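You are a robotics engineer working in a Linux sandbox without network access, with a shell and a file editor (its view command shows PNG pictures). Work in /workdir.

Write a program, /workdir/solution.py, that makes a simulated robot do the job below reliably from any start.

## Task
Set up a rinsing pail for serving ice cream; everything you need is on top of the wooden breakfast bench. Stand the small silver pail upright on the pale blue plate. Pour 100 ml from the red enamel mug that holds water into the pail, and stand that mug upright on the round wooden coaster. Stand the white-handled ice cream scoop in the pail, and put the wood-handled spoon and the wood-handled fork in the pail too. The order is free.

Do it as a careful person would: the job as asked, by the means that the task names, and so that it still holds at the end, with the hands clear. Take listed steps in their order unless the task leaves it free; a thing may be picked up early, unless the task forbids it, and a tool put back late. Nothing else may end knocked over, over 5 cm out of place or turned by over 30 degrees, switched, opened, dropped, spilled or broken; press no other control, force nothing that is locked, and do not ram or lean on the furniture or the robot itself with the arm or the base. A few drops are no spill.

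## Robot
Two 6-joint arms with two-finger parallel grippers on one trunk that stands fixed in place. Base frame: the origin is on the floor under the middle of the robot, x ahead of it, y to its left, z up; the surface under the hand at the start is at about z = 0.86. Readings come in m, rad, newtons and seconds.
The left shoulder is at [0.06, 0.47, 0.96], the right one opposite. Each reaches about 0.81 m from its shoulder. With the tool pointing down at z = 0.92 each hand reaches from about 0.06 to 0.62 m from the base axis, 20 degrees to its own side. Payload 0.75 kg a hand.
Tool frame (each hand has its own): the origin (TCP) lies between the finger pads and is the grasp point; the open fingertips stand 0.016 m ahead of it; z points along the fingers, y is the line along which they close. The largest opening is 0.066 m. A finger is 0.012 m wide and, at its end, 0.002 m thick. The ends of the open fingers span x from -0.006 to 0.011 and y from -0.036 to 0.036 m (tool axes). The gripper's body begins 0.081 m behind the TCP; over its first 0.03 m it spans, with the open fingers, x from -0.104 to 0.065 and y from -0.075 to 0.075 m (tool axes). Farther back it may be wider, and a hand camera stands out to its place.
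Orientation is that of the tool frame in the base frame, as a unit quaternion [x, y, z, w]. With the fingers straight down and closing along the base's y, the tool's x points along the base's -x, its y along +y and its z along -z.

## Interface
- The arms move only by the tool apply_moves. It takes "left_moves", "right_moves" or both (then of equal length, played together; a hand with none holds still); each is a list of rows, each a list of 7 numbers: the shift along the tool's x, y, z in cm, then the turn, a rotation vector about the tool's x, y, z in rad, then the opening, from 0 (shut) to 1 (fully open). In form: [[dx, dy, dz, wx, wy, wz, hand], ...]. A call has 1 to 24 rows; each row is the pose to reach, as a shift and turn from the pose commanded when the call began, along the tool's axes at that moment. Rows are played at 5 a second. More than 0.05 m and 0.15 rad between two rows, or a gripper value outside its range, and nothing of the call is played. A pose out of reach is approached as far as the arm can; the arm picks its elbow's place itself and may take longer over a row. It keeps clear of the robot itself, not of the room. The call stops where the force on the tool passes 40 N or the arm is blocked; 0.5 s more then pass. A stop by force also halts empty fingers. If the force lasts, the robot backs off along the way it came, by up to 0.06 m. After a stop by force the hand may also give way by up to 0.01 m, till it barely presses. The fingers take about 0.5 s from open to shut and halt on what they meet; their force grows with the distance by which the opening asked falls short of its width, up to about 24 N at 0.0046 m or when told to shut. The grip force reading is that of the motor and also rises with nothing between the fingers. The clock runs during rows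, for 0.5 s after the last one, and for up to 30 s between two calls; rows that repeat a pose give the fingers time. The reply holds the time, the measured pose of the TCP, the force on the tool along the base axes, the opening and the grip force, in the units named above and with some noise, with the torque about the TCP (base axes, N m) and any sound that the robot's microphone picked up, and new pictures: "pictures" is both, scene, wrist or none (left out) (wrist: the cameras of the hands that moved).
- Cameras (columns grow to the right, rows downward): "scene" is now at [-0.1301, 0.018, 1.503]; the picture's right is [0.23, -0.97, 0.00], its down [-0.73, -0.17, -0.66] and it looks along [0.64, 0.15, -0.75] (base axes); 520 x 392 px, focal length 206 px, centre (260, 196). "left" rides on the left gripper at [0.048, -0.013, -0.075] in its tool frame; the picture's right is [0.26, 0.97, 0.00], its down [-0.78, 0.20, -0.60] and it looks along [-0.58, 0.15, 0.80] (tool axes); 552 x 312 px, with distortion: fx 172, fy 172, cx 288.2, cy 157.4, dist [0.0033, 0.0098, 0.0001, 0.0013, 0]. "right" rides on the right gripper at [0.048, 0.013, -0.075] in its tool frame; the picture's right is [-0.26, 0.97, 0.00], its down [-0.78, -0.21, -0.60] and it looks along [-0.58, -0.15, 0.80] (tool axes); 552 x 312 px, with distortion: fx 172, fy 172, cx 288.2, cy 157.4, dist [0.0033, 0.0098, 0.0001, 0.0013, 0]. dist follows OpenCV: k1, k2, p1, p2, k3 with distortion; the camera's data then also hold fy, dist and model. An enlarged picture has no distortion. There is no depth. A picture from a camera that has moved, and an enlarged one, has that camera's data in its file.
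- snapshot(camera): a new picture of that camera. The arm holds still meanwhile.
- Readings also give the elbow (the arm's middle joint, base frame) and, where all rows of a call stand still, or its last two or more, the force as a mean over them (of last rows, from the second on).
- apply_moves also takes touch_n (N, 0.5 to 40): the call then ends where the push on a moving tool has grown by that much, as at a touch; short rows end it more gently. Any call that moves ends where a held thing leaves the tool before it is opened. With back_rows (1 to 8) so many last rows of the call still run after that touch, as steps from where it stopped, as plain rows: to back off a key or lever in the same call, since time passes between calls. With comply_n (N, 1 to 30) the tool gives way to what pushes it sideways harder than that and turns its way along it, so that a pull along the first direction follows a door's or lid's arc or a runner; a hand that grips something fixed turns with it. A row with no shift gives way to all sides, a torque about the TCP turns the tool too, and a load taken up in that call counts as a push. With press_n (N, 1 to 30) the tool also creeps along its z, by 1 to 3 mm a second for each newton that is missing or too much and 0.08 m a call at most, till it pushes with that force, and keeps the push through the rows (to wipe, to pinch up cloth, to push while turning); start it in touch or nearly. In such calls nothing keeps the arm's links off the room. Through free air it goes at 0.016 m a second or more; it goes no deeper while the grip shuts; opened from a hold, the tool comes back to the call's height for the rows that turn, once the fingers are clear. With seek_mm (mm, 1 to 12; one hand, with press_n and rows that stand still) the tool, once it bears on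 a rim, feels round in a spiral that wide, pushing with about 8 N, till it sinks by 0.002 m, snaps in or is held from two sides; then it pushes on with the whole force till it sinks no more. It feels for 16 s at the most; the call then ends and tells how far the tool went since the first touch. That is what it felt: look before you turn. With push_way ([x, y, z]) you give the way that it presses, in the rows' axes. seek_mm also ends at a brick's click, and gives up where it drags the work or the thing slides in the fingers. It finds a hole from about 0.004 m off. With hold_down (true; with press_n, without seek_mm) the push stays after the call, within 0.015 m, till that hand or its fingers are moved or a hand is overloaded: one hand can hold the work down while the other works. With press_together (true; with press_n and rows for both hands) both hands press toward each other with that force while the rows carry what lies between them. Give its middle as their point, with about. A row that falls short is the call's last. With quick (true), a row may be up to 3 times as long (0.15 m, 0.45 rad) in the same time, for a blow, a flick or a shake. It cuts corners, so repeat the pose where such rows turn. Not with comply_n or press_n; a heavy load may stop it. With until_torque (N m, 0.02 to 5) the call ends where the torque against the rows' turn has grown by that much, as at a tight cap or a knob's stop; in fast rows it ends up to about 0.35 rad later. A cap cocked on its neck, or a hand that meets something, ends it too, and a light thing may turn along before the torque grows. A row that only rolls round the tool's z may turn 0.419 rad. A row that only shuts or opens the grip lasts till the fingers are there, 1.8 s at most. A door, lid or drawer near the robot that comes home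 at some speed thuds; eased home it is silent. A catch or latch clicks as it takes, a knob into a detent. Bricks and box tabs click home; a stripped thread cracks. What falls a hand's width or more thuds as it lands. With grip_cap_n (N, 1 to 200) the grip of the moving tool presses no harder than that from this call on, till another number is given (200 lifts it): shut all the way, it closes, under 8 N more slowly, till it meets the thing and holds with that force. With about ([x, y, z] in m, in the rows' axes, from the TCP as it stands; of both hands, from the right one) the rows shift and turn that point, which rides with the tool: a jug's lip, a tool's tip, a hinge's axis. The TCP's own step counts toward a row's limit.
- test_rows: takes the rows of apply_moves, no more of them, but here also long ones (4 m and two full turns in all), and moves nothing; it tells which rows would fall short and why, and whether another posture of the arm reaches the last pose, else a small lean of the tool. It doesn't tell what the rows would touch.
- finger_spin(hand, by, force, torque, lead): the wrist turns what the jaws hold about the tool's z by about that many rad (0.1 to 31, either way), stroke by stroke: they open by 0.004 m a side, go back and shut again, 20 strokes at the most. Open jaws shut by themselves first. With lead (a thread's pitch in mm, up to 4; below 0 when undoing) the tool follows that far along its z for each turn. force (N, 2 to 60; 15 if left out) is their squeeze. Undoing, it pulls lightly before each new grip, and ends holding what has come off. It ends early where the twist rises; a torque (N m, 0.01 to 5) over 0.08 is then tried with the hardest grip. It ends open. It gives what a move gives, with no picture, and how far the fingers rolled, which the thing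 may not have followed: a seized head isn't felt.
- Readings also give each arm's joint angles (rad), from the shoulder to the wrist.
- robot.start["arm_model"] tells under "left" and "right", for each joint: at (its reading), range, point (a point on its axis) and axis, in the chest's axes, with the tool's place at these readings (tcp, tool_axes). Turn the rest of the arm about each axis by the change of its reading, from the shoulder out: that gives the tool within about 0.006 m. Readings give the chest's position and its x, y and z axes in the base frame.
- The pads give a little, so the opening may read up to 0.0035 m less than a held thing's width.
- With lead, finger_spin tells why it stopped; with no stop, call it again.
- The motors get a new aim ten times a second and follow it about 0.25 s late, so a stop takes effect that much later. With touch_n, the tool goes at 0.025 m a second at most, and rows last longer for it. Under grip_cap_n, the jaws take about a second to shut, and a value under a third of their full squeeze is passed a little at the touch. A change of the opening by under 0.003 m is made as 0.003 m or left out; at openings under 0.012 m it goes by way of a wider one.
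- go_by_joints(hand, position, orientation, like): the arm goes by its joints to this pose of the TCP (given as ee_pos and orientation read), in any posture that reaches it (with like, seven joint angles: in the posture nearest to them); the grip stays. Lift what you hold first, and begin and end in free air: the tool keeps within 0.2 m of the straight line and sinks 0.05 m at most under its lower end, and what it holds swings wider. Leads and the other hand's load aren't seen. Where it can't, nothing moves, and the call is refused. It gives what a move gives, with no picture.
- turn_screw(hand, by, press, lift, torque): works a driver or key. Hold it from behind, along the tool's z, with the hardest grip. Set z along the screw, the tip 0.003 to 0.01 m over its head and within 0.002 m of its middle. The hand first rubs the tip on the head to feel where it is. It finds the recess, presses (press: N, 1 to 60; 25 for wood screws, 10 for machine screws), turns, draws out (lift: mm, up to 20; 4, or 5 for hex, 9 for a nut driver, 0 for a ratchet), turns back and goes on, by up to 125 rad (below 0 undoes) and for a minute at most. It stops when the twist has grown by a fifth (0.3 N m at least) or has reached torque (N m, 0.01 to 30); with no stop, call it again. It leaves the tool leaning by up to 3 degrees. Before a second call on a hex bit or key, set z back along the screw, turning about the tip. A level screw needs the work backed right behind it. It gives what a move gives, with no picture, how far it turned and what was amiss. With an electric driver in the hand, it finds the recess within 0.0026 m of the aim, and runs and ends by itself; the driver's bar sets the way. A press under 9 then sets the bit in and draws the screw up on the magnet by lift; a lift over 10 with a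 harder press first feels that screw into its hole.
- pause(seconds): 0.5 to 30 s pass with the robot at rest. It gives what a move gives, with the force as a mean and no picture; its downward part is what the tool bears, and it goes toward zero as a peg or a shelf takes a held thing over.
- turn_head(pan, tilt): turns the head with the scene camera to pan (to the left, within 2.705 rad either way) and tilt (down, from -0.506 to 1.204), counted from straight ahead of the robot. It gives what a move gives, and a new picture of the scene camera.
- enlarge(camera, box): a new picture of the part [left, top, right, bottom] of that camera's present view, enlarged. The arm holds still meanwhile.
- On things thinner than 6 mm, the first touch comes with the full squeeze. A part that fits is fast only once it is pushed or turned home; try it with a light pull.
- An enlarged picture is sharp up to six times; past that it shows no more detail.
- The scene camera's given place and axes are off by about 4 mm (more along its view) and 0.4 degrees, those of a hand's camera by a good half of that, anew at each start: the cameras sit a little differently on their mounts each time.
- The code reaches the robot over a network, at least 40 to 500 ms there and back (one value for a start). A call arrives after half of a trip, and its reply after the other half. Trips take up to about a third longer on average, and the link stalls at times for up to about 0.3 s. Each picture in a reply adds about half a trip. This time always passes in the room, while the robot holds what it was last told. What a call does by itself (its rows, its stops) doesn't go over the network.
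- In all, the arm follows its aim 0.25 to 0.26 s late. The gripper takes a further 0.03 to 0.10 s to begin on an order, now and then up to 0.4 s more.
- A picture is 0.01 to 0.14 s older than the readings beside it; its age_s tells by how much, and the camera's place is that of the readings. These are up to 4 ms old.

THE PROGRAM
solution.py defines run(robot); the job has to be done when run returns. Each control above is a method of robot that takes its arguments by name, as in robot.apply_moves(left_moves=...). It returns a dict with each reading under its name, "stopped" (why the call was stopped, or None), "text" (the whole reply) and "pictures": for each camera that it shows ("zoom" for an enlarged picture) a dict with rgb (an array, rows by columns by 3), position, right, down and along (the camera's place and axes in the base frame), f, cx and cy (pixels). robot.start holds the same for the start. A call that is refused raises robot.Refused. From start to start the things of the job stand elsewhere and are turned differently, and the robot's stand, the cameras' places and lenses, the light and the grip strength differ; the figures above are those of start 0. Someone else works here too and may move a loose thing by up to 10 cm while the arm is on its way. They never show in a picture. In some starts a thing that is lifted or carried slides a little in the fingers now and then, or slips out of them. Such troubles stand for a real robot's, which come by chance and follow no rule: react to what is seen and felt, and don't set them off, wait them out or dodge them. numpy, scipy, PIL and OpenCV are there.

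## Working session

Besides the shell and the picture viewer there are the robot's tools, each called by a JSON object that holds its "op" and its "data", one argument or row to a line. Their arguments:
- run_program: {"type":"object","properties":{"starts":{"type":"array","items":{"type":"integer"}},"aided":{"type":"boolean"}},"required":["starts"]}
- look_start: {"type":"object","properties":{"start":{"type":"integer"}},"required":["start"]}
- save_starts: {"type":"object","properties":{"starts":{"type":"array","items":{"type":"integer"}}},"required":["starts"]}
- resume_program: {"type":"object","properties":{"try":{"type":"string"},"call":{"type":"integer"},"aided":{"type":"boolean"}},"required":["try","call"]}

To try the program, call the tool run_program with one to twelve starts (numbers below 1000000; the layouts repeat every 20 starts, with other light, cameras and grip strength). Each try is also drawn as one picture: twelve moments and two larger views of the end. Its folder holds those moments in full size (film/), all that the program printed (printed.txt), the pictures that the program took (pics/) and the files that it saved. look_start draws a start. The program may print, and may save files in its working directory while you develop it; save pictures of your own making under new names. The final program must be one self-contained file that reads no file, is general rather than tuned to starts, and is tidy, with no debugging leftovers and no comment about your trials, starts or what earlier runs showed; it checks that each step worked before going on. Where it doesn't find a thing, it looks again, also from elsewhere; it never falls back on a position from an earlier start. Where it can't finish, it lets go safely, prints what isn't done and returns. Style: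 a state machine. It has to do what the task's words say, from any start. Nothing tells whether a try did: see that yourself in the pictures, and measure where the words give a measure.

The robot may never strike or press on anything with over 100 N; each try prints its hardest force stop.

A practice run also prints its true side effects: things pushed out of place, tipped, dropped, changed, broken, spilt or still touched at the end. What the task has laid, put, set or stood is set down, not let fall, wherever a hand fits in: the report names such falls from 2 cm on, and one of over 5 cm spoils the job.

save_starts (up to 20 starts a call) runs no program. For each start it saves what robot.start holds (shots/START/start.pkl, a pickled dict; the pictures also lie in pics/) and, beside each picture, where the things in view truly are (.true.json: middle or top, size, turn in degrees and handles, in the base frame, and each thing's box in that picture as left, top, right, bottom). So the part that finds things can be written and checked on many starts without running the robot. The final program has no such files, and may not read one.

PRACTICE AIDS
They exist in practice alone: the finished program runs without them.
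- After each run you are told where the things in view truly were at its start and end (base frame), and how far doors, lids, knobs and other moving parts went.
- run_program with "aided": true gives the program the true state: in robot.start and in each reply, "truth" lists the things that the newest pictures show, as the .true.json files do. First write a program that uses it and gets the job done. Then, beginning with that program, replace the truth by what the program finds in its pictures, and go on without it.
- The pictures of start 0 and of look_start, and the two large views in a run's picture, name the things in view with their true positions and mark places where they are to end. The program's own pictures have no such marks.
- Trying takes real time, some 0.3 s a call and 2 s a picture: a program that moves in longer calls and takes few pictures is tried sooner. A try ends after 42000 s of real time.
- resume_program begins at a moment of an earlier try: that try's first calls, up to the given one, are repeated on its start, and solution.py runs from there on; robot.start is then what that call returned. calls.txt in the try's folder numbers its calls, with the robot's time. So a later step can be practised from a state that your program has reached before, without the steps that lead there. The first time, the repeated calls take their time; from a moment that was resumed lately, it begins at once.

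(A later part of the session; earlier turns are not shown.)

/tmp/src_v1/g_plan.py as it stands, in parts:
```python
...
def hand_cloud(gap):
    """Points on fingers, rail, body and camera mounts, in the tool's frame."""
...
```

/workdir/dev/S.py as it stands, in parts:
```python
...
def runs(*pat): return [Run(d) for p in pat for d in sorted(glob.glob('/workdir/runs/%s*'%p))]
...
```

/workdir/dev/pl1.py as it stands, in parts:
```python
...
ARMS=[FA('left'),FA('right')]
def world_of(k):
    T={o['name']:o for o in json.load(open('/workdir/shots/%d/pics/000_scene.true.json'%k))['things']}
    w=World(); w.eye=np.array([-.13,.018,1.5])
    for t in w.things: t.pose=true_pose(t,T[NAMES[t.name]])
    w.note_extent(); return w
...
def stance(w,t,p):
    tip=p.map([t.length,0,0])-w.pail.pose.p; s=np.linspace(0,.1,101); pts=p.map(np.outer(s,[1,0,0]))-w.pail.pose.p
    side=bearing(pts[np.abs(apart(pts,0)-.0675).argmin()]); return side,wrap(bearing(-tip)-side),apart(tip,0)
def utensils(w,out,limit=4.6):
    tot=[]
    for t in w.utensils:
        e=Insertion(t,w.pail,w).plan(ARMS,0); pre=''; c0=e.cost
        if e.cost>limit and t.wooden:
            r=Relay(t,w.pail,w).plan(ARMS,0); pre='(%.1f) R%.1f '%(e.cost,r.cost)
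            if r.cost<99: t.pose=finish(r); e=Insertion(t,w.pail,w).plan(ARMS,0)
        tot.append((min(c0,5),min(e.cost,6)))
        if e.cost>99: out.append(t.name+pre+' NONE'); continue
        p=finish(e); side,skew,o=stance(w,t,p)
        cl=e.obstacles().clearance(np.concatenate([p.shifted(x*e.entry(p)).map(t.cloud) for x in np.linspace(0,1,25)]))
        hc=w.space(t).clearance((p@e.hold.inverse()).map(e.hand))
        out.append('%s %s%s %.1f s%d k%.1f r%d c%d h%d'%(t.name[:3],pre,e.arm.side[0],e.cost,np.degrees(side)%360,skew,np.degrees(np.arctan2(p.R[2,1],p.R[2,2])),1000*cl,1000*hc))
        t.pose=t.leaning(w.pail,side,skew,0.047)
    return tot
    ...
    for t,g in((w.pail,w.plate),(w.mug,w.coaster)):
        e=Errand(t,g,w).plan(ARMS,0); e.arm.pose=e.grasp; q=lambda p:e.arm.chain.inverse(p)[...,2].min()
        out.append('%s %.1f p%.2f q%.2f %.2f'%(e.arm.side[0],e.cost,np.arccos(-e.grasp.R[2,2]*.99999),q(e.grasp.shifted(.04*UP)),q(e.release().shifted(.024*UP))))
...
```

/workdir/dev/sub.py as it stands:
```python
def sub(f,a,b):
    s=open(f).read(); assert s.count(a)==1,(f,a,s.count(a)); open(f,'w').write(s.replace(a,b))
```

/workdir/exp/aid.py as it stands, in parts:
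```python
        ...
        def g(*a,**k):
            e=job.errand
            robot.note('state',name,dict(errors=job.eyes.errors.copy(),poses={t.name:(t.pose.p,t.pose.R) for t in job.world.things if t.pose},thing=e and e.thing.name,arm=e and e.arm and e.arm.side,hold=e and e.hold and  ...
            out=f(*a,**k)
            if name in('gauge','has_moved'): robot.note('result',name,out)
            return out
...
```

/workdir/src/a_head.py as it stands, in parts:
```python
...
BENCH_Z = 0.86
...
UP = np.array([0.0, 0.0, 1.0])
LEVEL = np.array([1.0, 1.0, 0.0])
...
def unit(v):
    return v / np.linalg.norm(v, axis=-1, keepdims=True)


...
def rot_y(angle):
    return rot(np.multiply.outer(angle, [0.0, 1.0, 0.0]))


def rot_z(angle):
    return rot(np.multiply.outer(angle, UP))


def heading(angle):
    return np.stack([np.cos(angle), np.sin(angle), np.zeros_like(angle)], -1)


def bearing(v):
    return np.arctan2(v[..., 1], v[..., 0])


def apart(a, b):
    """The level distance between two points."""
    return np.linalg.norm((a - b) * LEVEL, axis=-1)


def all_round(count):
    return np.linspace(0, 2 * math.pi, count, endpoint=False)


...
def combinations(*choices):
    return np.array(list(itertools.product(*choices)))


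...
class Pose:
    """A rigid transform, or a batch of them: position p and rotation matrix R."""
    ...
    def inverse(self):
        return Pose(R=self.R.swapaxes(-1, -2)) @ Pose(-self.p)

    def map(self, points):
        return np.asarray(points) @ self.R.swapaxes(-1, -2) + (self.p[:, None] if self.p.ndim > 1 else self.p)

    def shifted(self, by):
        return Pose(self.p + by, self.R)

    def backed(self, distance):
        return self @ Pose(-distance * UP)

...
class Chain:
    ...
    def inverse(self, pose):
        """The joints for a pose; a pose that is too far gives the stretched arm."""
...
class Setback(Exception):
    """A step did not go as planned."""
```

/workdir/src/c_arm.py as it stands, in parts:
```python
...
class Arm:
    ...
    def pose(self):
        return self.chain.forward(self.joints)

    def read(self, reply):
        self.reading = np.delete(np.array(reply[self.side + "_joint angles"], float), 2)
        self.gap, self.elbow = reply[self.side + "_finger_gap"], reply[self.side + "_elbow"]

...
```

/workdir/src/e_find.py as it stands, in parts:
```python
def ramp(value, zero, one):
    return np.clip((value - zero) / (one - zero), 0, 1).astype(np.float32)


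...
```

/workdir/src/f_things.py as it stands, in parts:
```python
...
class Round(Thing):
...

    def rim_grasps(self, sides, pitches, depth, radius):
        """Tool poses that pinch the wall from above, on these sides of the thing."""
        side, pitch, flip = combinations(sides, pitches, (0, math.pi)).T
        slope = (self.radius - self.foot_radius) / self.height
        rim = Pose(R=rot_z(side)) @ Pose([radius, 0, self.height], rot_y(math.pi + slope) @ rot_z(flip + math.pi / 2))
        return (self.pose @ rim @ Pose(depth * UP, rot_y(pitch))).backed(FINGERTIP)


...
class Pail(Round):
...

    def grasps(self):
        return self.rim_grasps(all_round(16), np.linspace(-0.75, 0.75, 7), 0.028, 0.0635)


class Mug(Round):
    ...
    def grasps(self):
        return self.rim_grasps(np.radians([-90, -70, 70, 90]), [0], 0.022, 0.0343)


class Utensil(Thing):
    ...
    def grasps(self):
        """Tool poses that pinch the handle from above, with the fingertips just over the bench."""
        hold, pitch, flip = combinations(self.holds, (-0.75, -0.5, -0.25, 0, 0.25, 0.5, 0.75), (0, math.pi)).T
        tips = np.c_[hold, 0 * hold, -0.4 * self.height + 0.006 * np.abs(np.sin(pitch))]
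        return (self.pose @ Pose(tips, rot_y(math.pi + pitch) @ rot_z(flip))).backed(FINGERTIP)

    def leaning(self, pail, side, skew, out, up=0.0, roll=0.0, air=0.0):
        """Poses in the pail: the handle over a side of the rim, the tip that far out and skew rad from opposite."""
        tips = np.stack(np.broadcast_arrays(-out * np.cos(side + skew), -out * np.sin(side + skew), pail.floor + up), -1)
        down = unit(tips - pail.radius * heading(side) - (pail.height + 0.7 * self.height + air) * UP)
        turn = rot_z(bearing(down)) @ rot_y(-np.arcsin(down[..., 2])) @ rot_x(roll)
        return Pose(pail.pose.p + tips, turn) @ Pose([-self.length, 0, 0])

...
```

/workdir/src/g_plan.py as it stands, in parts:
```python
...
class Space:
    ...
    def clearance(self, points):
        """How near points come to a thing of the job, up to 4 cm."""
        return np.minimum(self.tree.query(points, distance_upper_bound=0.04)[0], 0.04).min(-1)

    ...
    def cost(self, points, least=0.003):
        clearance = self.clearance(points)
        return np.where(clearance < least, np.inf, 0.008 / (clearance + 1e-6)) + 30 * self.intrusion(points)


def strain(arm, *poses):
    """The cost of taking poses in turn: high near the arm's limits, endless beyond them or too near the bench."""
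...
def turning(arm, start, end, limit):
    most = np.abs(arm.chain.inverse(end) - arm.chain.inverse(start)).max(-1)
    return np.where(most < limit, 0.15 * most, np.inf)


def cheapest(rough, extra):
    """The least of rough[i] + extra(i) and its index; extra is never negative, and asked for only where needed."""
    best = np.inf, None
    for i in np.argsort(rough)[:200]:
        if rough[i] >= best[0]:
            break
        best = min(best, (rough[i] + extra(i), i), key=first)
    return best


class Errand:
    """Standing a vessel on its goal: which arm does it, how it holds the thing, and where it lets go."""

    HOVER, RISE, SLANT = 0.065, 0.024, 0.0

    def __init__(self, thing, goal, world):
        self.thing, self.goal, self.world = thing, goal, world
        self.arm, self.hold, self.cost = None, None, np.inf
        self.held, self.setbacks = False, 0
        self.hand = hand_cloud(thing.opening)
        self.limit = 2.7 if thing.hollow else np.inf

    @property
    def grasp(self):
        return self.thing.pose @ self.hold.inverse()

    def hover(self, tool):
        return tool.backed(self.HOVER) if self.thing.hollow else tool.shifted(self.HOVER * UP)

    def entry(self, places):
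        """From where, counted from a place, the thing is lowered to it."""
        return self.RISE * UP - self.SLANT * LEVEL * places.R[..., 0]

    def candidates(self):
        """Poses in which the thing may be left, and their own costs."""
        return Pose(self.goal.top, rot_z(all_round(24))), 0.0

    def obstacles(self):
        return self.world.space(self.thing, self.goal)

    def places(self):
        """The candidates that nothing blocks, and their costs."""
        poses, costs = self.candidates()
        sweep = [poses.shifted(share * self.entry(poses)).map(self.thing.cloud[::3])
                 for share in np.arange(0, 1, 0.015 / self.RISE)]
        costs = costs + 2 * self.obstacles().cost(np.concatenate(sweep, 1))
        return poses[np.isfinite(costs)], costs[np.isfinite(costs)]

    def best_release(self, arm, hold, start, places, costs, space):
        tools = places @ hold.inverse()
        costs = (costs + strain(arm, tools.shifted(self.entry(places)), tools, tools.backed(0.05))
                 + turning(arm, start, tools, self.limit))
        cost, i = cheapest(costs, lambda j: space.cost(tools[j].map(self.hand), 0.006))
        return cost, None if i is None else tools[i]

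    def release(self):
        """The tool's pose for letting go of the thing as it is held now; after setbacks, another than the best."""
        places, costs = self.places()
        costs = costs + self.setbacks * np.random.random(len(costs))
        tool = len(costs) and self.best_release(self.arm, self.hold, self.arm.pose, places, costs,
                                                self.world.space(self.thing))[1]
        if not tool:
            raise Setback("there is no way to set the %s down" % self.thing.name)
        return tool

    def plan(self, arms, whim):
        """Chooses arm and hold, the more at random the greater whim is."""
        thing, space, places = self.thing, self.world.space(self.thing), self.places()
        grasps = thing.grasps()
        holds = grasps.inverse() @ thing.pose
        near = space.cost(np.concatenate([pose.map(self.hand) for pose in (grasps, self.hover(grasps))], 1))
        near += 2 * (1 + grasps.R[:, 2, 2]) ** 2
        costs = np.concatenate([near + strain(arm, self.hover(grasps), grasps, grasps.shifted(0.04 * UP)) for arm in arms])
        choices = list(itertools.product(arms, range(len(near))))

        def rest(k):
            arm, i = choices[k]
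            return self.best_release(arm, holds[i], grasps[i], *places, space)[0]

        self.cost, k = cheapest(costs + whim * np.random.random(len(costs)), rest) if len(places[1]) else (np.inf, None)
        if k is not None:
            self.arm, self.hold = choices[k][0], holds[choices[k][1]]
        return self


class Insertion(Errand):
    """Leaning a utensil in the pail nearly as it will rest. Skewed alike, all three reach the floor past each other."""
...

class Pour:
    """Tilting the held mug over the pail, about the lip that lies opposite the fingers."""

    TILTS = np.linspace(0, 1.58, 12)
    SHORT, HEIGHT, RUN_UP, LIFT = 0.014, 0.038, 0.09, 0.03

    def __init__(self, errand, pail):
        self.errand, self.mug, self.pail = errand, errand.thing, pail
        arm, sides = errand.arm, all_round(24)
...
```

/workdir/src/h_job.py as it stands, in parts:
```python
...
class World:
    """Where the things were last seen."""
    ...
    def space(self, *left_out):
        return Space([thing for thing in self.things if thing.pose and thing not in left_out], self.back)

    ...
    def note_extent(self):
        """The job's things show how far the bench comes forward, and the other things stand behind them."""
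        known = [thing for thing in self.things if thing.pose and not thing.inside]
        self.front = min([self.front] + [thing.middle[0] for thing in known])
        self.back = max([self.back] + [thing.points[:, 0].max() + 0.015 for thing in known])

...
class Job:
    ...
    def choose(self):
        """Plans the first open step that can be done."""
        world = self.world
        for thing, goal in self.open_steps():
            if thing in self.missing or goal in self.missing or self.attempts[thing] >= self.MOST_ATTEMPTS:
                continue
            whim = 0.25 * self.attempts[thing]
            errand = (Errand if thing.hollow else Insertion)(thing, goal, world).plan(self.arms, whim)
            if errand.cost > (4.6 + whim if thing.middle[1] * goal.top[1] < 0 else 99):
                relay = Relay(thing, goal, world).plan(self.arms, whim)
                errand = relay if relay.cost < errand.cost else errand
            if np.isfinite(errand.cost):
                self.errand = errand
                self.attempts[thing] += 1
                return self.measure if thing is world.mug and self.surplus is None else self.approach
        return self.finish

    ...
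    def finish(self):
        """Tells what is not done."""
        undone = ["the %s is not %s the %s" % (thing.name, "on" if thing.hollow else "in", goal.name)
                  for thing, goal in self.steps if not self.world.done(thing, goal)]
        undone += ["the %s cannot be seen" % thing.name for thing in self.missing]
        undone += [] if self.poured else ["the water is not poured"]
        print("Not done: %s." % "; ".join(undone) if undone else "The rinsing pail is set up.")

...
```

View /tmp/a.png

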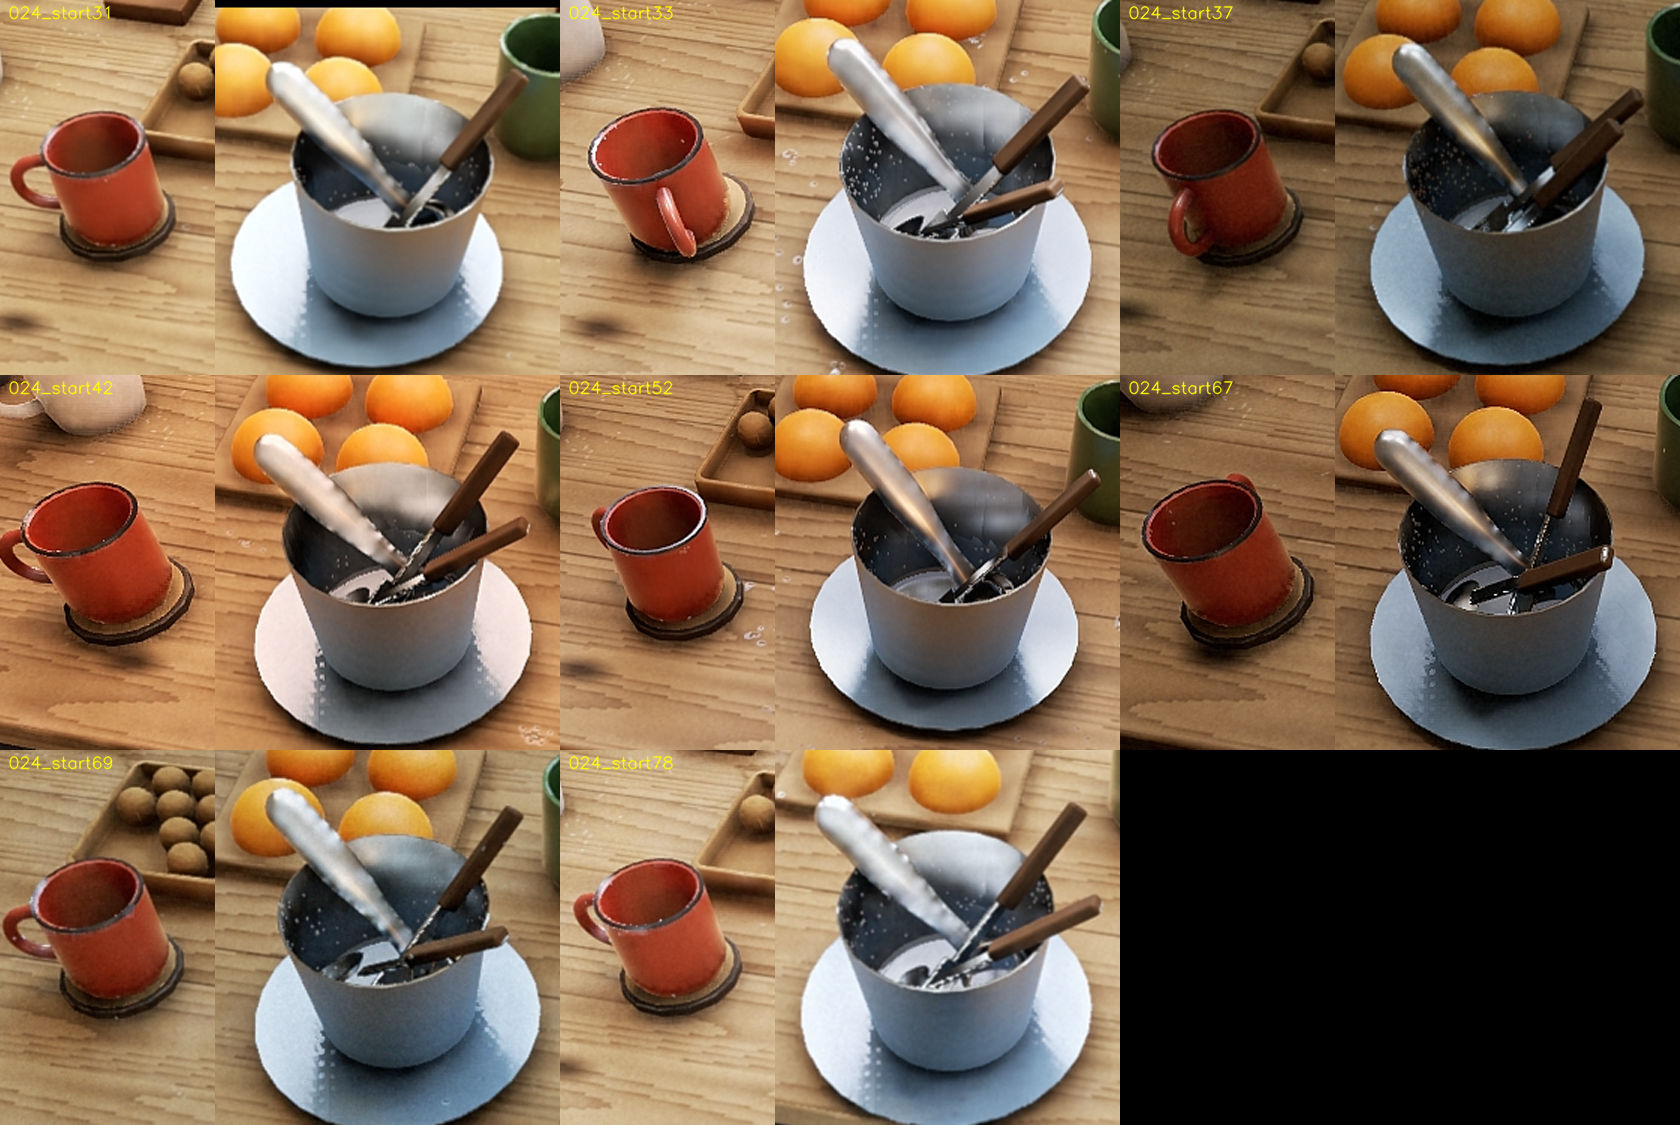

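```bash
cd /workdir && cat > dev/pl3.py <<'E'
# replans from logged worlds
import sys; _a=sys.argv[1:]; sys.argv=sys.argv[:1]
exec(open('/workdir/dev/pl1.py').read())
def world_at(r,s):
    w=World(); w.eye=np.array([-.13,.018,1.5]); s0=r.states('approach')[0][2]
    for x in(s0,s):
        for t in w.things: t.pose=Pose(*x['poses'][t.name])
        w.note_extent()
    return w
E
cat > /tmp/t7.py <<'E'
exec(open('/workdir/dev/pl3.py').read())
for r in runs('024_start31','024_start52','024_start78'):
    for i,n,s in [x for x in r.states('approach') if x[2]['thing']=='spoon'][:4:3]:
        w=world_at(r,s); t=w.utensils[2]; e=Insertion(t,w.pail,w); P,c=e.places()
        print(r.name,'spoon at',t.pose.p.round(3),int(np.degrees(bearing(t.pose.R[:,0]))),[np.round(stance(w,u,u.pose),2) for u in w.utensils[:2]],len(c))
        o=np.argsort(c)[:6]; print('  best places',[(round(c[j],1),int(np.degrees(stance(w,t,P[j])[0])%360),round(stance(w,t,P[j])[1],1)) for j in o])
        G=t.grasps(); sp=w.space(t); near=sp.cost(np.concatenate([p.map(e.hand) for p in(G,e.hover(G))],1)); np.set_printoptions(precision=1)
        for arm in ARMS:
            pick=near+strain(arm,e.hover(G),G); rel=np.array([e.best_release(arm,G[i].inverse()@t.pose,G[i],P,c,sp)[0] for i in range(14)])
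            print('  ',arm.side,'pick',pick[:14],'\n        rel',rel)
E
python3 /tmp/t7.py 2>&1 | sed 's/np.float64//g'
```

```text
024_start31 spoon at [ 0.548 -0.216  0.864] 177 [array([1.2 , 0.43, 0.05]), array([-0.96,  0.57,  0.05])] 183
  best places [((2.1), 255, (0.9)), ((2.1), 255, (0.9)), ((2.2), 255, (0.9)), ((2.2), 240, (0.9)), ((2.3), 240, (0.9)), ((2.4), 255, (0.9))]
   left pick [inf inf inf inf inf inf inf inf inf inf inf inf inf inf] 
        rel [4.9 4.7 4.8 4.5 4.7 3.9 4.7 3.2 3.7 4.1 inf 4.6 inf inf]
   right pick [inf inf inf inf inf inf 2.8 1.2 0.8 0.5 0.5 0.5 inf inf] 
        rel [3.4 3.6 4.7 4.7 4.8 5.3 5.7 6.9 8.1 8.7 inf inf inf inf]
024_start31 spoon at [ 0.3 -0.   0.9] -88 [array([1.2, 0.4, 0.1]), array([-0.9,  0.5,  0.1])] 175
  best places [((2.2), 255, (0.9)), ((2.2), 255, (0.9)), ((2.2), 255, (0.9)), ((2.3), 240, (0.9)), ((2.4), 240, (0.9)), ((2.4), 270, (0.9))]
   left pick [inf inf inf inf inf 3.3 inf inf inf inf inf inf inf inf] 
        rel [5.1 4.9 4.9 4.5 4.9 4.2 5.1 3.4 3.8 4.2 inf 6.3 inf inf]
   right pick [ inf  inf  inf  inf  inf 11.1  1.7  1.4  0.6  0.6  0.5  0.5  inf  inf] 
        rel [3.2 3.6 5.3 4.6 5.8 6.5 6.1 7.5 7.9 8.1 inf inf inf inf]
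024_start52 spoon at [ 0.4 -0.   0.9] -141 [array([1. , 0.6, 0.1]), array([-1.2,  0.4,  0.1])] 252
  best places [((1.8), 240, (0.9)), ((1.9), 240, (0.9)), ((1.9), 255, (0.9)), ((1.9), 255, (0.9)), ((1.9), 240, (0.9)), ((1.9), 240, (0.9))]
   left pick [inf inf inf inf inf inf inf inf inf inf inf inf inf inf] 
        rel [4.7 4.5 4.7 3.7 3.8 2.8 4.6 3.1 3.7 3.5 inf 5.9 inf inf]
   right pick [inf inf inf inf inf inf 2.9 inf 1.2 0.7 0.7 0.6 inf inf] 
        rel [ 3.1  3.1  5.   5.   5.4  6.   5.7  8.2 12.1 11.4  inf  inf  inf  inf]
024_start52 spoon at [0.3 0.  0.9] -90 [array([1. , 0.6, 0.1]), array([-1.2,  0.2,  0. ])] 284
  best places [((1.8), 255, (0.9)), ((1.8), 240, (0.9)), ((1.8), 255, (0.9)), ((1.8), 240, (0.9)), ((1.9), 240, (0.9)), ((2.0), 255, (0.9))]
   left pick [inf inf inf inf inf 2.8 3.7 5.9 inf inf inf inf inf inf] 
        rel [4.1 4.1 4.1 3.5 3.8 2.8 4.1 2.9 3.4 3.5 inf 5.4 inf inf]
   right pick [inf inf inf inf inf inf 3.8 2.9 0.7 0.6 0.5 0.5 inf inf] 
        rel [ 2.8  3.1  4.3  4.1  4.7  5.4  5.   9.4 13.1  inf  inf  inf  inf  inf]
024_start78 spoon at [ 0.4 -0.3  0.9] 128 [array([1.1, 0.6, 0.1]), array([-0.8,  0.2,  0. ])] 266
  best places [((1.9), 240, (0.9)), ((1.9), 240, (0.9)), ((2.0), 240, (0.9)), ((2.0), 255, (0.9)), ((2.0), 255, (0.9)), ((2.1), 255, (0.9))]
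   left pick [inf inf inf inf inf inf inf inf inf inf inf inf inf inf] 
        rel [4.3 3.6 4.3 2.7 3.8 2.8 3.2 2.8 3.1 3.  inf 4.  inf inf]
   right pick [inf inf 1.1 1.2 0.5 0.6 0.5 0.5 0.5 0.5 0.5 0.5 inf inf] 
        rel [2.9 3.2 5.  3.9 5.1 6.2 7.5 7.7 7.7 8.  inf inf inf inf]
024_start78 spoon at [0.3 0.  0.9] -90 [array([1.1, 0.7, 0.1]), array([-0.8,  0.2,  0. ])] 328
  best places [((1.8), 240, (0.9)), ((1.8), 240, (0.9)), ((1.9), 240, (0.9)), ((1.9), 255, (0.9)), ((1.9), 255, (0.9)), ((2.0), 240, (0.9))]
   left pick [inf inf inf inf inf inf 1.9 inf inf inf inf inf inf inf] 
        rel [4.1 3.5 4.1 2.7 3.7 2.7 2.9 2.8 3.  3.2 inf 4.2 inf inf]
   right pick [inf inf inf inf inf inf 2.  inf 0.5 0.6 0.5 0.5 inf inf] 
        rel [2.7 3.  4.4 3.6 4.6 5.7 6.2 7.3 8.  8.  inf inf inf inf]
```

```bash
cd /workdir && python3 - <<'E'
exec(open('dev/sub.py').read())
s=open('src/g_plan.py').read()
a=s.index('class Errand:'); b=s.index('class Pour:')
s=s[:a]+'''class Errand:
    """Standing a vessel on its goal: which arm does it, how it holds the thing, and where it lets go."""

    HOVER, RISE, SLANT = 0.065, 0.024, 0.0

    def __init__(self, thing, goal, world, arms):
        self.thing, self.goal, self.world, self.arms = thing, goal, world, arms
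        self.arm, self.hold, self.cost = None, None, np.inf
        self.held, self.setbacks = False, 0
        self.hand = hand_cloud(thing.opening)
        self.limit = 2.7 if thing.hollow else np.inf

    @property
    def grasp(self):
        return self.thing.pose @ self.hold.inverse()

    def hover(self, tool):
        return tool.backed(self.HOVER) if self.thing.hollow else tool.shifted(self.HOVER * UP)

    def entry(self, places):
        """From where, counted from a place, the thing is lowered to it."""
        return self.RISE * UP - self.SLANT * LEVEL * places.R[..., 0]

    def candidates(self):
        """Poses in which the thing may be left, and their own costs."""
        return Pose(self.goal.top, rot_z(all_round(24))), np.zeros(24)

    def obstacles(self):
        return self.world.space(self.thing, self.goal)

    def places(self):
        """The candidates that nothing blocks, and their costs."""
        poses, costs = self.candidates()
        sweep = [poses.shifted(share * self.entry(poses)).map(self.thing.cloud[::3])
                 for share in np.arange(0, 1, 0.015 / self.RISE)]
        return feasible(poses, costs + 2 * self.obstacles().cost(np.concatenate(sweep, 1)))

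    def taking(self, arm, grasps, space, enough=np.inf):
        """The costs of taking the thing with these tool poses; those that are above enough may fall short."""
        costs = strain(arm, self.hover(grasps), grasps, grasps.shifted(0.04 * UP)) + 2 * (1 + grasps.R[:, 2, 2]) ** 2
        likely = costs < enough
        hands = [pose[likely].map(self.hand) for pose in (grasps, self.hover(grasps))]
        costs[likely] += space.cost(np.concatenate(hands, 1))
        return costs

    def leaving(self, arm, hold, start, places, space):
        """The least cost of letting go of the thing at one of the places, and the tool's pose for it."""
        poses, costs = places
        tools = poses @ hold.inverse()
        costs = costs + strain(arm, tools.shifted(self.entry(poses)), tools, tools.backed(0.05))
        costs += turning(arm, start, tools, self.limit) if start else 0
        cost, i = cheapest(costs, lambda j: space.cost(tools[j].map(self.hand), 0.006))
        return cost, tools[i]

    def release(self):
        """The tool's pose for letting go of the thing as it is held now; after setbacks, another than the best."""
        poses, costs = self.places()
        places = poses, costs + self.setbacks * np.random.random(len(costs))
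        cost, tool = self.leaving(self.arm, self.hold, self.arm.pose, places, self.world.space(self.thing))
        if cost == np.inf:
            raise Setback("there is no way to set the %s down" % self.thing.name)
        return tool

    def plan(self, whim):
        """Chooses arm and hold, the more at random the greater whim is."""
        space, places, grips = self.world.space(self.thing), self.places(), self.thing.grips()
        grasps, holds = self.thing.pose @ grips, grips.inverse()
        costs = np.concatenate([self.taking(arm, grasps, space) for arm in self.arms])
        choices = [(arm, holds[i], grasps[i]) for arm in self.arms for i in range(len(grips.p))]
        self.cost, k = cheapest(costs + whim * np.random.random(len(costs)),
                                lambda j: self.leaving(*choices[j], places, space)[0])
        self.arm, self.hold, _ = choices[k]
        return self


class Insertion(Errand):
    """Leaning a utensil in the pail nearly as it will rest. Skewed alike, all three reach the floor past each other."""

    RISE, SLANT = 0.125, 0.06
    SIDES, SKEW = {"scoop": 1.0, "fork": 5.2, "spoon": 4.3}, 0.9

    def candidates(self):
        thing, pail = self.thing, self.goal
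        side, skew, up, roll = combinations(all_round(24), np.linspace(-0.9, 0.9, 7), (0, 0.012, 0.024), all_round(8)).T
        poses = thing.leaning(pail, side, skew, 0.046 - 0.35 * thing.wide.max() + 0.15 * up, 0.008 + up, roll, 0.012)
        end_on = ramp(poses.R[..., 0] @ unit(pail.top - self.world.eye), 0.8, 0.95)
        off_seat = ramp(np.hypot(apart(heading(side), heading(self.SIDES[thing.name])), skew - self.SKEW), 0.1, 0.8)
        return poses, off_seat + 0.4 * (self.SKEW - np.abs(skew)) + 30 * up + 0.5 * end_on + 0.2 * np.sin(roll) ** 2

    def obstacles(self):
        return self.world.space(self.thing, self.goal, self.world.plate)


class Relay(Errand):
    """Setting a thing down elsewhere on the bench, so that its own errand becomes easier."""

    RISE = 0.03

    def __init__(self, errand):
        super().__init__(errand.thing, errand.goal, errand.world, errand.arms)
        thing, world = self.thing, self.world
        x, y, yaw = combinations(np.linspace(world.front, world.back - 0.05, 7), np.arange(-0.32, 0.5, 0.04), all_round(12)).T
        poses = Pose(np.c_[x, y, 0 * x + BENCH_Z], rot_z(yaw))
        if not thing.hollow:
            poses = poses @ Pose([-thing.holds[0], 0, thing.height / 2])
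        points, space = poses.map(thing.cloud[::3]), self.obstacles()
        on_bench = np.all((points[..., 0] > world.front - 0.02) & (points[..., 0] < world.back - 0.025), 1)
        poses, _ = feasible(poses, np.where(on_bench & (space.clearance(points) > 0.015), 0, np.inf))
        costs, places, grips = np.full(len(poses.p), np.inf), errand.places(), thing.grips()
        for arm, i in itertools.product(self.arms, range(len(grips.p))):
            leaving = errand.leaving(arm, grips[i].inverse(), None, places, space)[0]
            if leaving < costs.min() + 1:
                costs = np.minimum(costs, leaving + errand.taking(arm, poses @ grips[i], space, costs - leaving))
        self.stations = feasible(poses, costs)

    def candidates(self):
        return self.stations

    def obstacles(self):
        return self.world.space(self.thing)


'''+s[b:]
s=s.replace('''def cheapest(rough, extra):
    """The least of rough[i] + extra(i) and its index; extra is never negative, and asked for only where needed."""
    best = np.inf, None
''','''def feasible(poses, costs):
    """The poses whose cost is not endless, but at least one, and their costs."""
    keep = np.argsort(costs)[:max(1, np.isfinite(costs).sum())]
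    return poses[keep], costs[keep]


def cheapest(rough, extra):
    """The least of rough[i] + extra(i) and its index; extra is never negative, and asked for only where needed."""
    best = np.inf, 0
''')
s=s.replace("on_bench = np.all","within = np.all").replace("np.where(on_bench &","np.where(within &")
open('src/g_plan.py','w').write(s)
f='src/f_things.py'
sub(f,'''    def rim_grasps(self, sides, pitches, depth, radius):
        """Tool poses that pinch the wall from above, on these sides of the thing."""''','''    def rim_grips(self, sides, pitches, depth, radius):
        """Tool poses, in the thing's frame, that pinch its wall from above on these sides."""''')
sub(f,'(self.pose @ rim @ Pose(depth','(rim @ Pose(depth')
sub(f,'''    def grasps(self):
        """Tool poses that pinch the handle from above, with the fingertips just over the bench."""''','''    def grips(self):
        """Tool poses, in the thing's frame, that pinch the handle with the fingertips just over the bench."""''')
sub(f,'(self.pose @ Pose(tips, rot_y(math.pi + pitch) @ rot_z(flip))).backed','Pose(tips, rot_y(math.pi + pitch) @ rot_z(flip)).backed')
s=open(f).read().replace('def grasps','def grips').replace('self.rim_grasps','self.rim_grips'); open(f,'w').write(s)
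s=open('src/h_job.py').read()
a=s.index('            errand = (Errand if'); b=s.index('            if np.isfinite(errand.cost)')
s=s[:a]+'''            errand = (Errand if thing.hollow else Insertion)(thing, goal, world, self.arms).plan(whim)
            if errand.cost > 4.6:
                errand = min(errand, Relay(errand).plan(whim), key=lambda each: each.cost)
'''+s[b:]
open('src/h_job.py','w').write(s)
s=open('dev/pl1.py').read()
s=s.replace('Insertion(t,w.pail,w).plan(ARMS,0)','Insertion(t,w.pail,w,ARMS).plan(0)').replace('Errand(t,g,w).plan(ARMS,0)','Errand(t,g,w,ARMS).plan(0)').replace('Relay(t,w.pail,w).plan(ARMS,0)','Relay(e).plan(0)').replace('if r.cost<99','if r.cost<e.cost').replace(' and t.wooden','').replace('t.leaning(w.pail,side,skew,0.047)','t.leaning(w.pail,side+.15*skew*t.wooden,(.45 if t.wooden else .65)*skew,0.047)')
open('dev/pl1.py','w').write(s)
E
cat > /tmp/t7.py <<'E'
exec(open('/workdir/dev/pl3.py').read())
for r in runs('024_start31','024_start52','024_start78','024_start33','024_start42'):
    s=[x for x in r.states('approach') if x[2]['thing']=='spoon'][0][2]
    w=world_at(r,s); t=w.utensils[2]; t0=time.time(); e=Insertion(t,w.pail,w,ARMS).plan(0); t1=time.time(); R=Relay(e).plan(0); t2=time.time()
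    t.pose=finish(R); e2=Insertion(t,w.pail,w,ARMS).plan(0)
    print(r.name,'direct %.1f relay %.1f'%(e.cost,R.cost),R.arm.side,t.pose.p.round(2),int(np.degrees(bearing(t.pose.R[:,0]))),'then',e2.arm.side,'%.1f'%e2.cost,e2.grasp.R[:,2].round(2),'%.0fs %.0fs'%(t1-t0,t2-t1))
E
python3 /tmp/t7.py
```

```text
024_start31 direct 7.9 relay 6.3 right [ 0.44 -0.34  0.86] 119 then right 5.2 [-0.12  0.21 -0.97] 2s 3s
024_start52 direct 8.2 relay 5.5 right [ 0.32 -0.03  0.86] -30 then left 4.0 [ 0.42 -0.24 -0.88] 3s 3s
024_start78 direct 5.1 relay 4.8 right [ 0.3  -0.07  0.86] -30 then left 3.4 [ 0.42 -0.24 -0.88] 2s 3s
024_start33 direct 5.4 relay 4.9 right [ 0.22 -0.03  0.86] -30 then left 3.5 [ 0.42 -0.24 -0.88] 3s 4s
024_start42 direct 6.2 relay 5.0 right [ 0.3  -0.06  0.86] -90 then left 3.7 [-0.   -0.48 -0.88] 2s 4s
```

```bash
cd /workdir; cat > dev/pl2.py <<'E'
import sys; _a=sys.argv[1:]; sys.argv=sys.argv[:1]
exec(open('/workdir/dev/pl1.py').read())
for cfg in _a:
    a,b,c,k=map(float,cfg.split(',')); Insertion.SIDES=dict(scoop=a,fork=b,spoon=c); Insertion.SKEW=k; R=[]
    for lay in(0,2,3,4,8,11,12,13,14,17):
        w=world_of(lay)
        for t,g in((w.pail,w.plate),(w.mug,w.coaster)): t.pose=Pose(g.top,rot_z(1.5))
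        R.append(utensils(w,[],99))
    R=np.array(R)[:,:,1]; print(cfg,R.mean(0).round(2),'sco',R[:,0].round(1),'fork',R[:,1].round(1),'spoon',R[:,2].round(1),flush=True)
E
sed -i 's/0.4 \* (self.SKEW - np.abs(skew))/0.4 * (0.9 - np.abs(skew))/' src/g_plan.py
export OMP_NUM_THREADS=1 OPENBLAS_NUM_THREADS=1; python3 dev/pl2.py 1,5.2,4.3,.9 1.6,5.8,4.9,.9 2,6.1,5.2,.9 1.3,5.5,4.6,.9 > /tmp/p0.txt & python3 dev/pl2.py 2.9,5,5.9,-.9 2.6,4.7,5.6,-.9 .4,2.5,3.4,-.9 1.3,5.5,3.5,.9; wait; cat /tmp/p0.txt
```

```text
2.9,5,5.9,-.9 [2.73 3.62 5.76] sco [2.9 2.3 2.8 2.6 2.8 2.6 2.6 2.6 3.8 2.3] fork [3.4 5.2 3.5 2.8 6.  3.8 2.8 3.4 2.5 2.7] spoon [6.  6.  6.  3.6 6.  6.  6.  6.  6.  6. ]
2.6,4.7,5.6,-.9 [2.66 3.69 5.68] sco [2.7 2.4 2.7 2.6 2.5 2.5 2.5 2.6 3.8 2.4] fork [3.3 5.9 3.3 2.9 6.  3.7 2.9 3.3 2.8 2.8] spoon [6.  6.  5.1 3.7 6.  6.  6.  6.  6.  6. ]
.4,2.5,3.4,-.9 [2.1  3.68 5.56] sco [2.1 1.9 2.2 1.8 2.1 2.2 2.1 1.8 2.9 2. ] fork [3.5 4.1 3.2 3.7 5.7 3.3 3.  3.4 3.1 3.8] spoon [6.  6.  4.2 6.  6.  6.  6.  5.5 3.9 6. ]
1.3,5.5,3.5,.9 [2.52 3.47 5.59] sco [2.6 2.2 2.5 2.3 2.5 2.4 2.4 2.3 3.8 2.2] fork [3.3 3.5 2.7 3.3 5.5 3.2 3.2 3.2 3.5 3.3] spoon [5.2 6.  5.1 4.3 6.  6.  6.  5.3 6.  6. ]
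1,5.2,4.3,.9 [2.51 3.4  5.48] sco [2.4 2.3 2.4 2.3 2.6 2.4 2.3 2.2 3.8 2.3] fork [3.1 3.4 2.8 3.3 5.4 3.2 3.1 3.1 3.5 3.1] spoon [5.5 6.  5.  3.1 6.  6.  6.  6.  6.  5.2]
1.6,5.8,4.9,.9 [2.53 3.52 5.63] sco [2.6 2.2 2.5 2.3 2.4 2.4 2.4 2.3 3.8 2.3] fork [3.4 3.8 2.8 3.2 5.8 3.3 3.2 3.1 3.5 3.2] spoon [6.  6.  4.6 5.3 6.  5.8 6.  4.6 6.  6. ]
2,6.1,5.2,.9 [2.68 3.61 5.66] sco [2.8 2.3 2.8 2.6 2.6 2.5 2.5 2.5 3.8 2.4] fork [3.3 4.  3.  3.2 6.  3.5 3.2 3.1 3.5 3.2] spoon [6.  6.  4.3 6.  6.  5.5 6.  4.9 6.  6. ]
1.3,5.5,4.6,.9 [2.52 3.47 5.37] sco [2.6 2.2 2.5 2.3 2.5 2.4 2.4 2.3 3.8 2.2] fork [3.3 3.5 2.7 3.3 5.5 3.2 3.2 3.2 3.5 3.3] spoon [5.1 6.  4.7 3.3 6.  6.  6.  4.6 6.  6. ]
```

```bash
cd /workdir && python3 - <<'E'
exec(open('dev/sub.py').read())
s=open('src/g_plan.py').read()
a=s.index('        side, skew, up, roll = comb'); b=s.index('    def obstacles',a)
s=s[:a]+'''        side, skew, up, roll, air = combinations(all_round(24), np.linspace(-self.SKEW, self.SKEW, 5), (0, 0.012, 0.024),
                                                 all_round(8), (0.012, 0.06, 0.15) if thing.wooden else [0.012]).T
        poses = thing.leaning(pail, side, skew, 0.046 - 0.35 * thing.wide.max() + 0.15 * up, 0.008 + up, roll, air)
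        off_seat = ramp(np.hypot(apart(heading(side), heading(self.SIDES[thing.name])), skew - self.SKEW), 0.1, 0.8)
        return poses, off_seat * (thing.name != "spoon") + 30 * up + 5 * air + 0.2 * np.sin(roll) ** 2

'''+s[b:]
open('src/g_plan.py','w').write(s)
s=open('dev/pl1.py').read()
s=s.replace("s=np.linspace(0,.1,101)","s=np.linspace(-.25,.1,351)").replace("c%d h%d'%(","c%d h%d e%d u%d'%(").replace("1000*cl,1000*hc)","1000*cl,1000*hc,-np.degrees(np.arcsin(p.R[2,0])),1000*(p.map([t.length,0,0])[2]-.8845))")
open('dev/pl1.py','w').write(s)
E
export OMP_NUM_THREADS=1 OPENBLAS_NUM_THREADS=1; (python3 dev/pl1.py 0 10 > /tmp/p0.txt &  python3 dev/pl1.py 10 20 > /tmp/p1.txt; wait; cat /tmp/p0.txt /tmp/p1.txt | cut -d'|' -f4-)
```

```text
Traceback (most recent call last):
  File "/workdir/dev/pl1.py", line 41, in <module>
    if len(sys.argv)<4: utensils(w,out)
                        ~~~~~~~~^^^^^^^
  File "/workdir/dev/pl1.py", line 19, in utensils
    e=Insertion(t,w.pail,w,ARMS).plan(0); pre=''; c0=e.cost
  File "/workdir/src/g_plan.py", line 121, in plan
    space, places, grips = self.world.space(self.thing), self.places(), self.thing.grips()
                                                         ~~~~~~~~~~~^^
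  File "/workdir/src/g_plan.py", line 88, in places
    poses, costs = self.candidates()
                   ~~~~~~~~~~~~~~~^^
  File "/workdir/src/g_plan.py", line 141, in candidates
    poses = thing.leaning(pail, side, skew, 0.046 - 0.35 * thing.wide.max() + 0.15 * up, 0.008 + up, roll, air)
  File "/workdir/src/f_things.py", line 244, in leaning
    down = unit(tips - pail.radius * heading(side) - (pail.height + 0.7 * self.height + air) * UP)
                                                     ~~~~~~~~~~~~~~~~~~~~~~~~~~~~~~~~~~~~~~~~^~~~
ValueError: operands could not be broadcast together with shapes (2880,) (3,) 
Traceback (most recent call last):
  File "/workdir/dev/pl1.py", line 41, in <module>
    if len(sys.argv)<4: utensils(w,out)
                        ~~~~~~~~^^^^^^^
  File "/workdir/dev/pl1.py", line 19, in utensils
    e=Insertion(t,w.pail,w,ARMS).plan(0); pre=''; c0=e.cost
  File "/workdir/src/g_plan.py", line 121, in plan
    space, places, grips = self.world.space(self.thing), self.places(), self.thing.grips()
                                                         ~~~~~~~~~~~^^
  File "/workdir/src/g_plan.py", line 88, in places
    poses, costs = self.candidates()
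                   ~~~~~~~~~~~~~~~^^
  File "/workdir/src/g_plan.py", line 141, in candidates
    poses = thing.leaning(pail, side, skew, 0.046 - 0.35 * thing.wide.max() + 0.15 * up, 0.008 + up, roll, air)
  File "/workdir/src/f_things.py", line 244, in leaning
    down = unit(tips - pail.radius * heading(side) - (pail.height + 0.7 * self.height + air) * UP)
                                                     ~~~~~~~~~~~~~~~~~~~~~~~~~~~~~~~~~~~~~~~~^~~~
ValueError: operands could not be broadcast together with shapes (2880,) (3,) 
```

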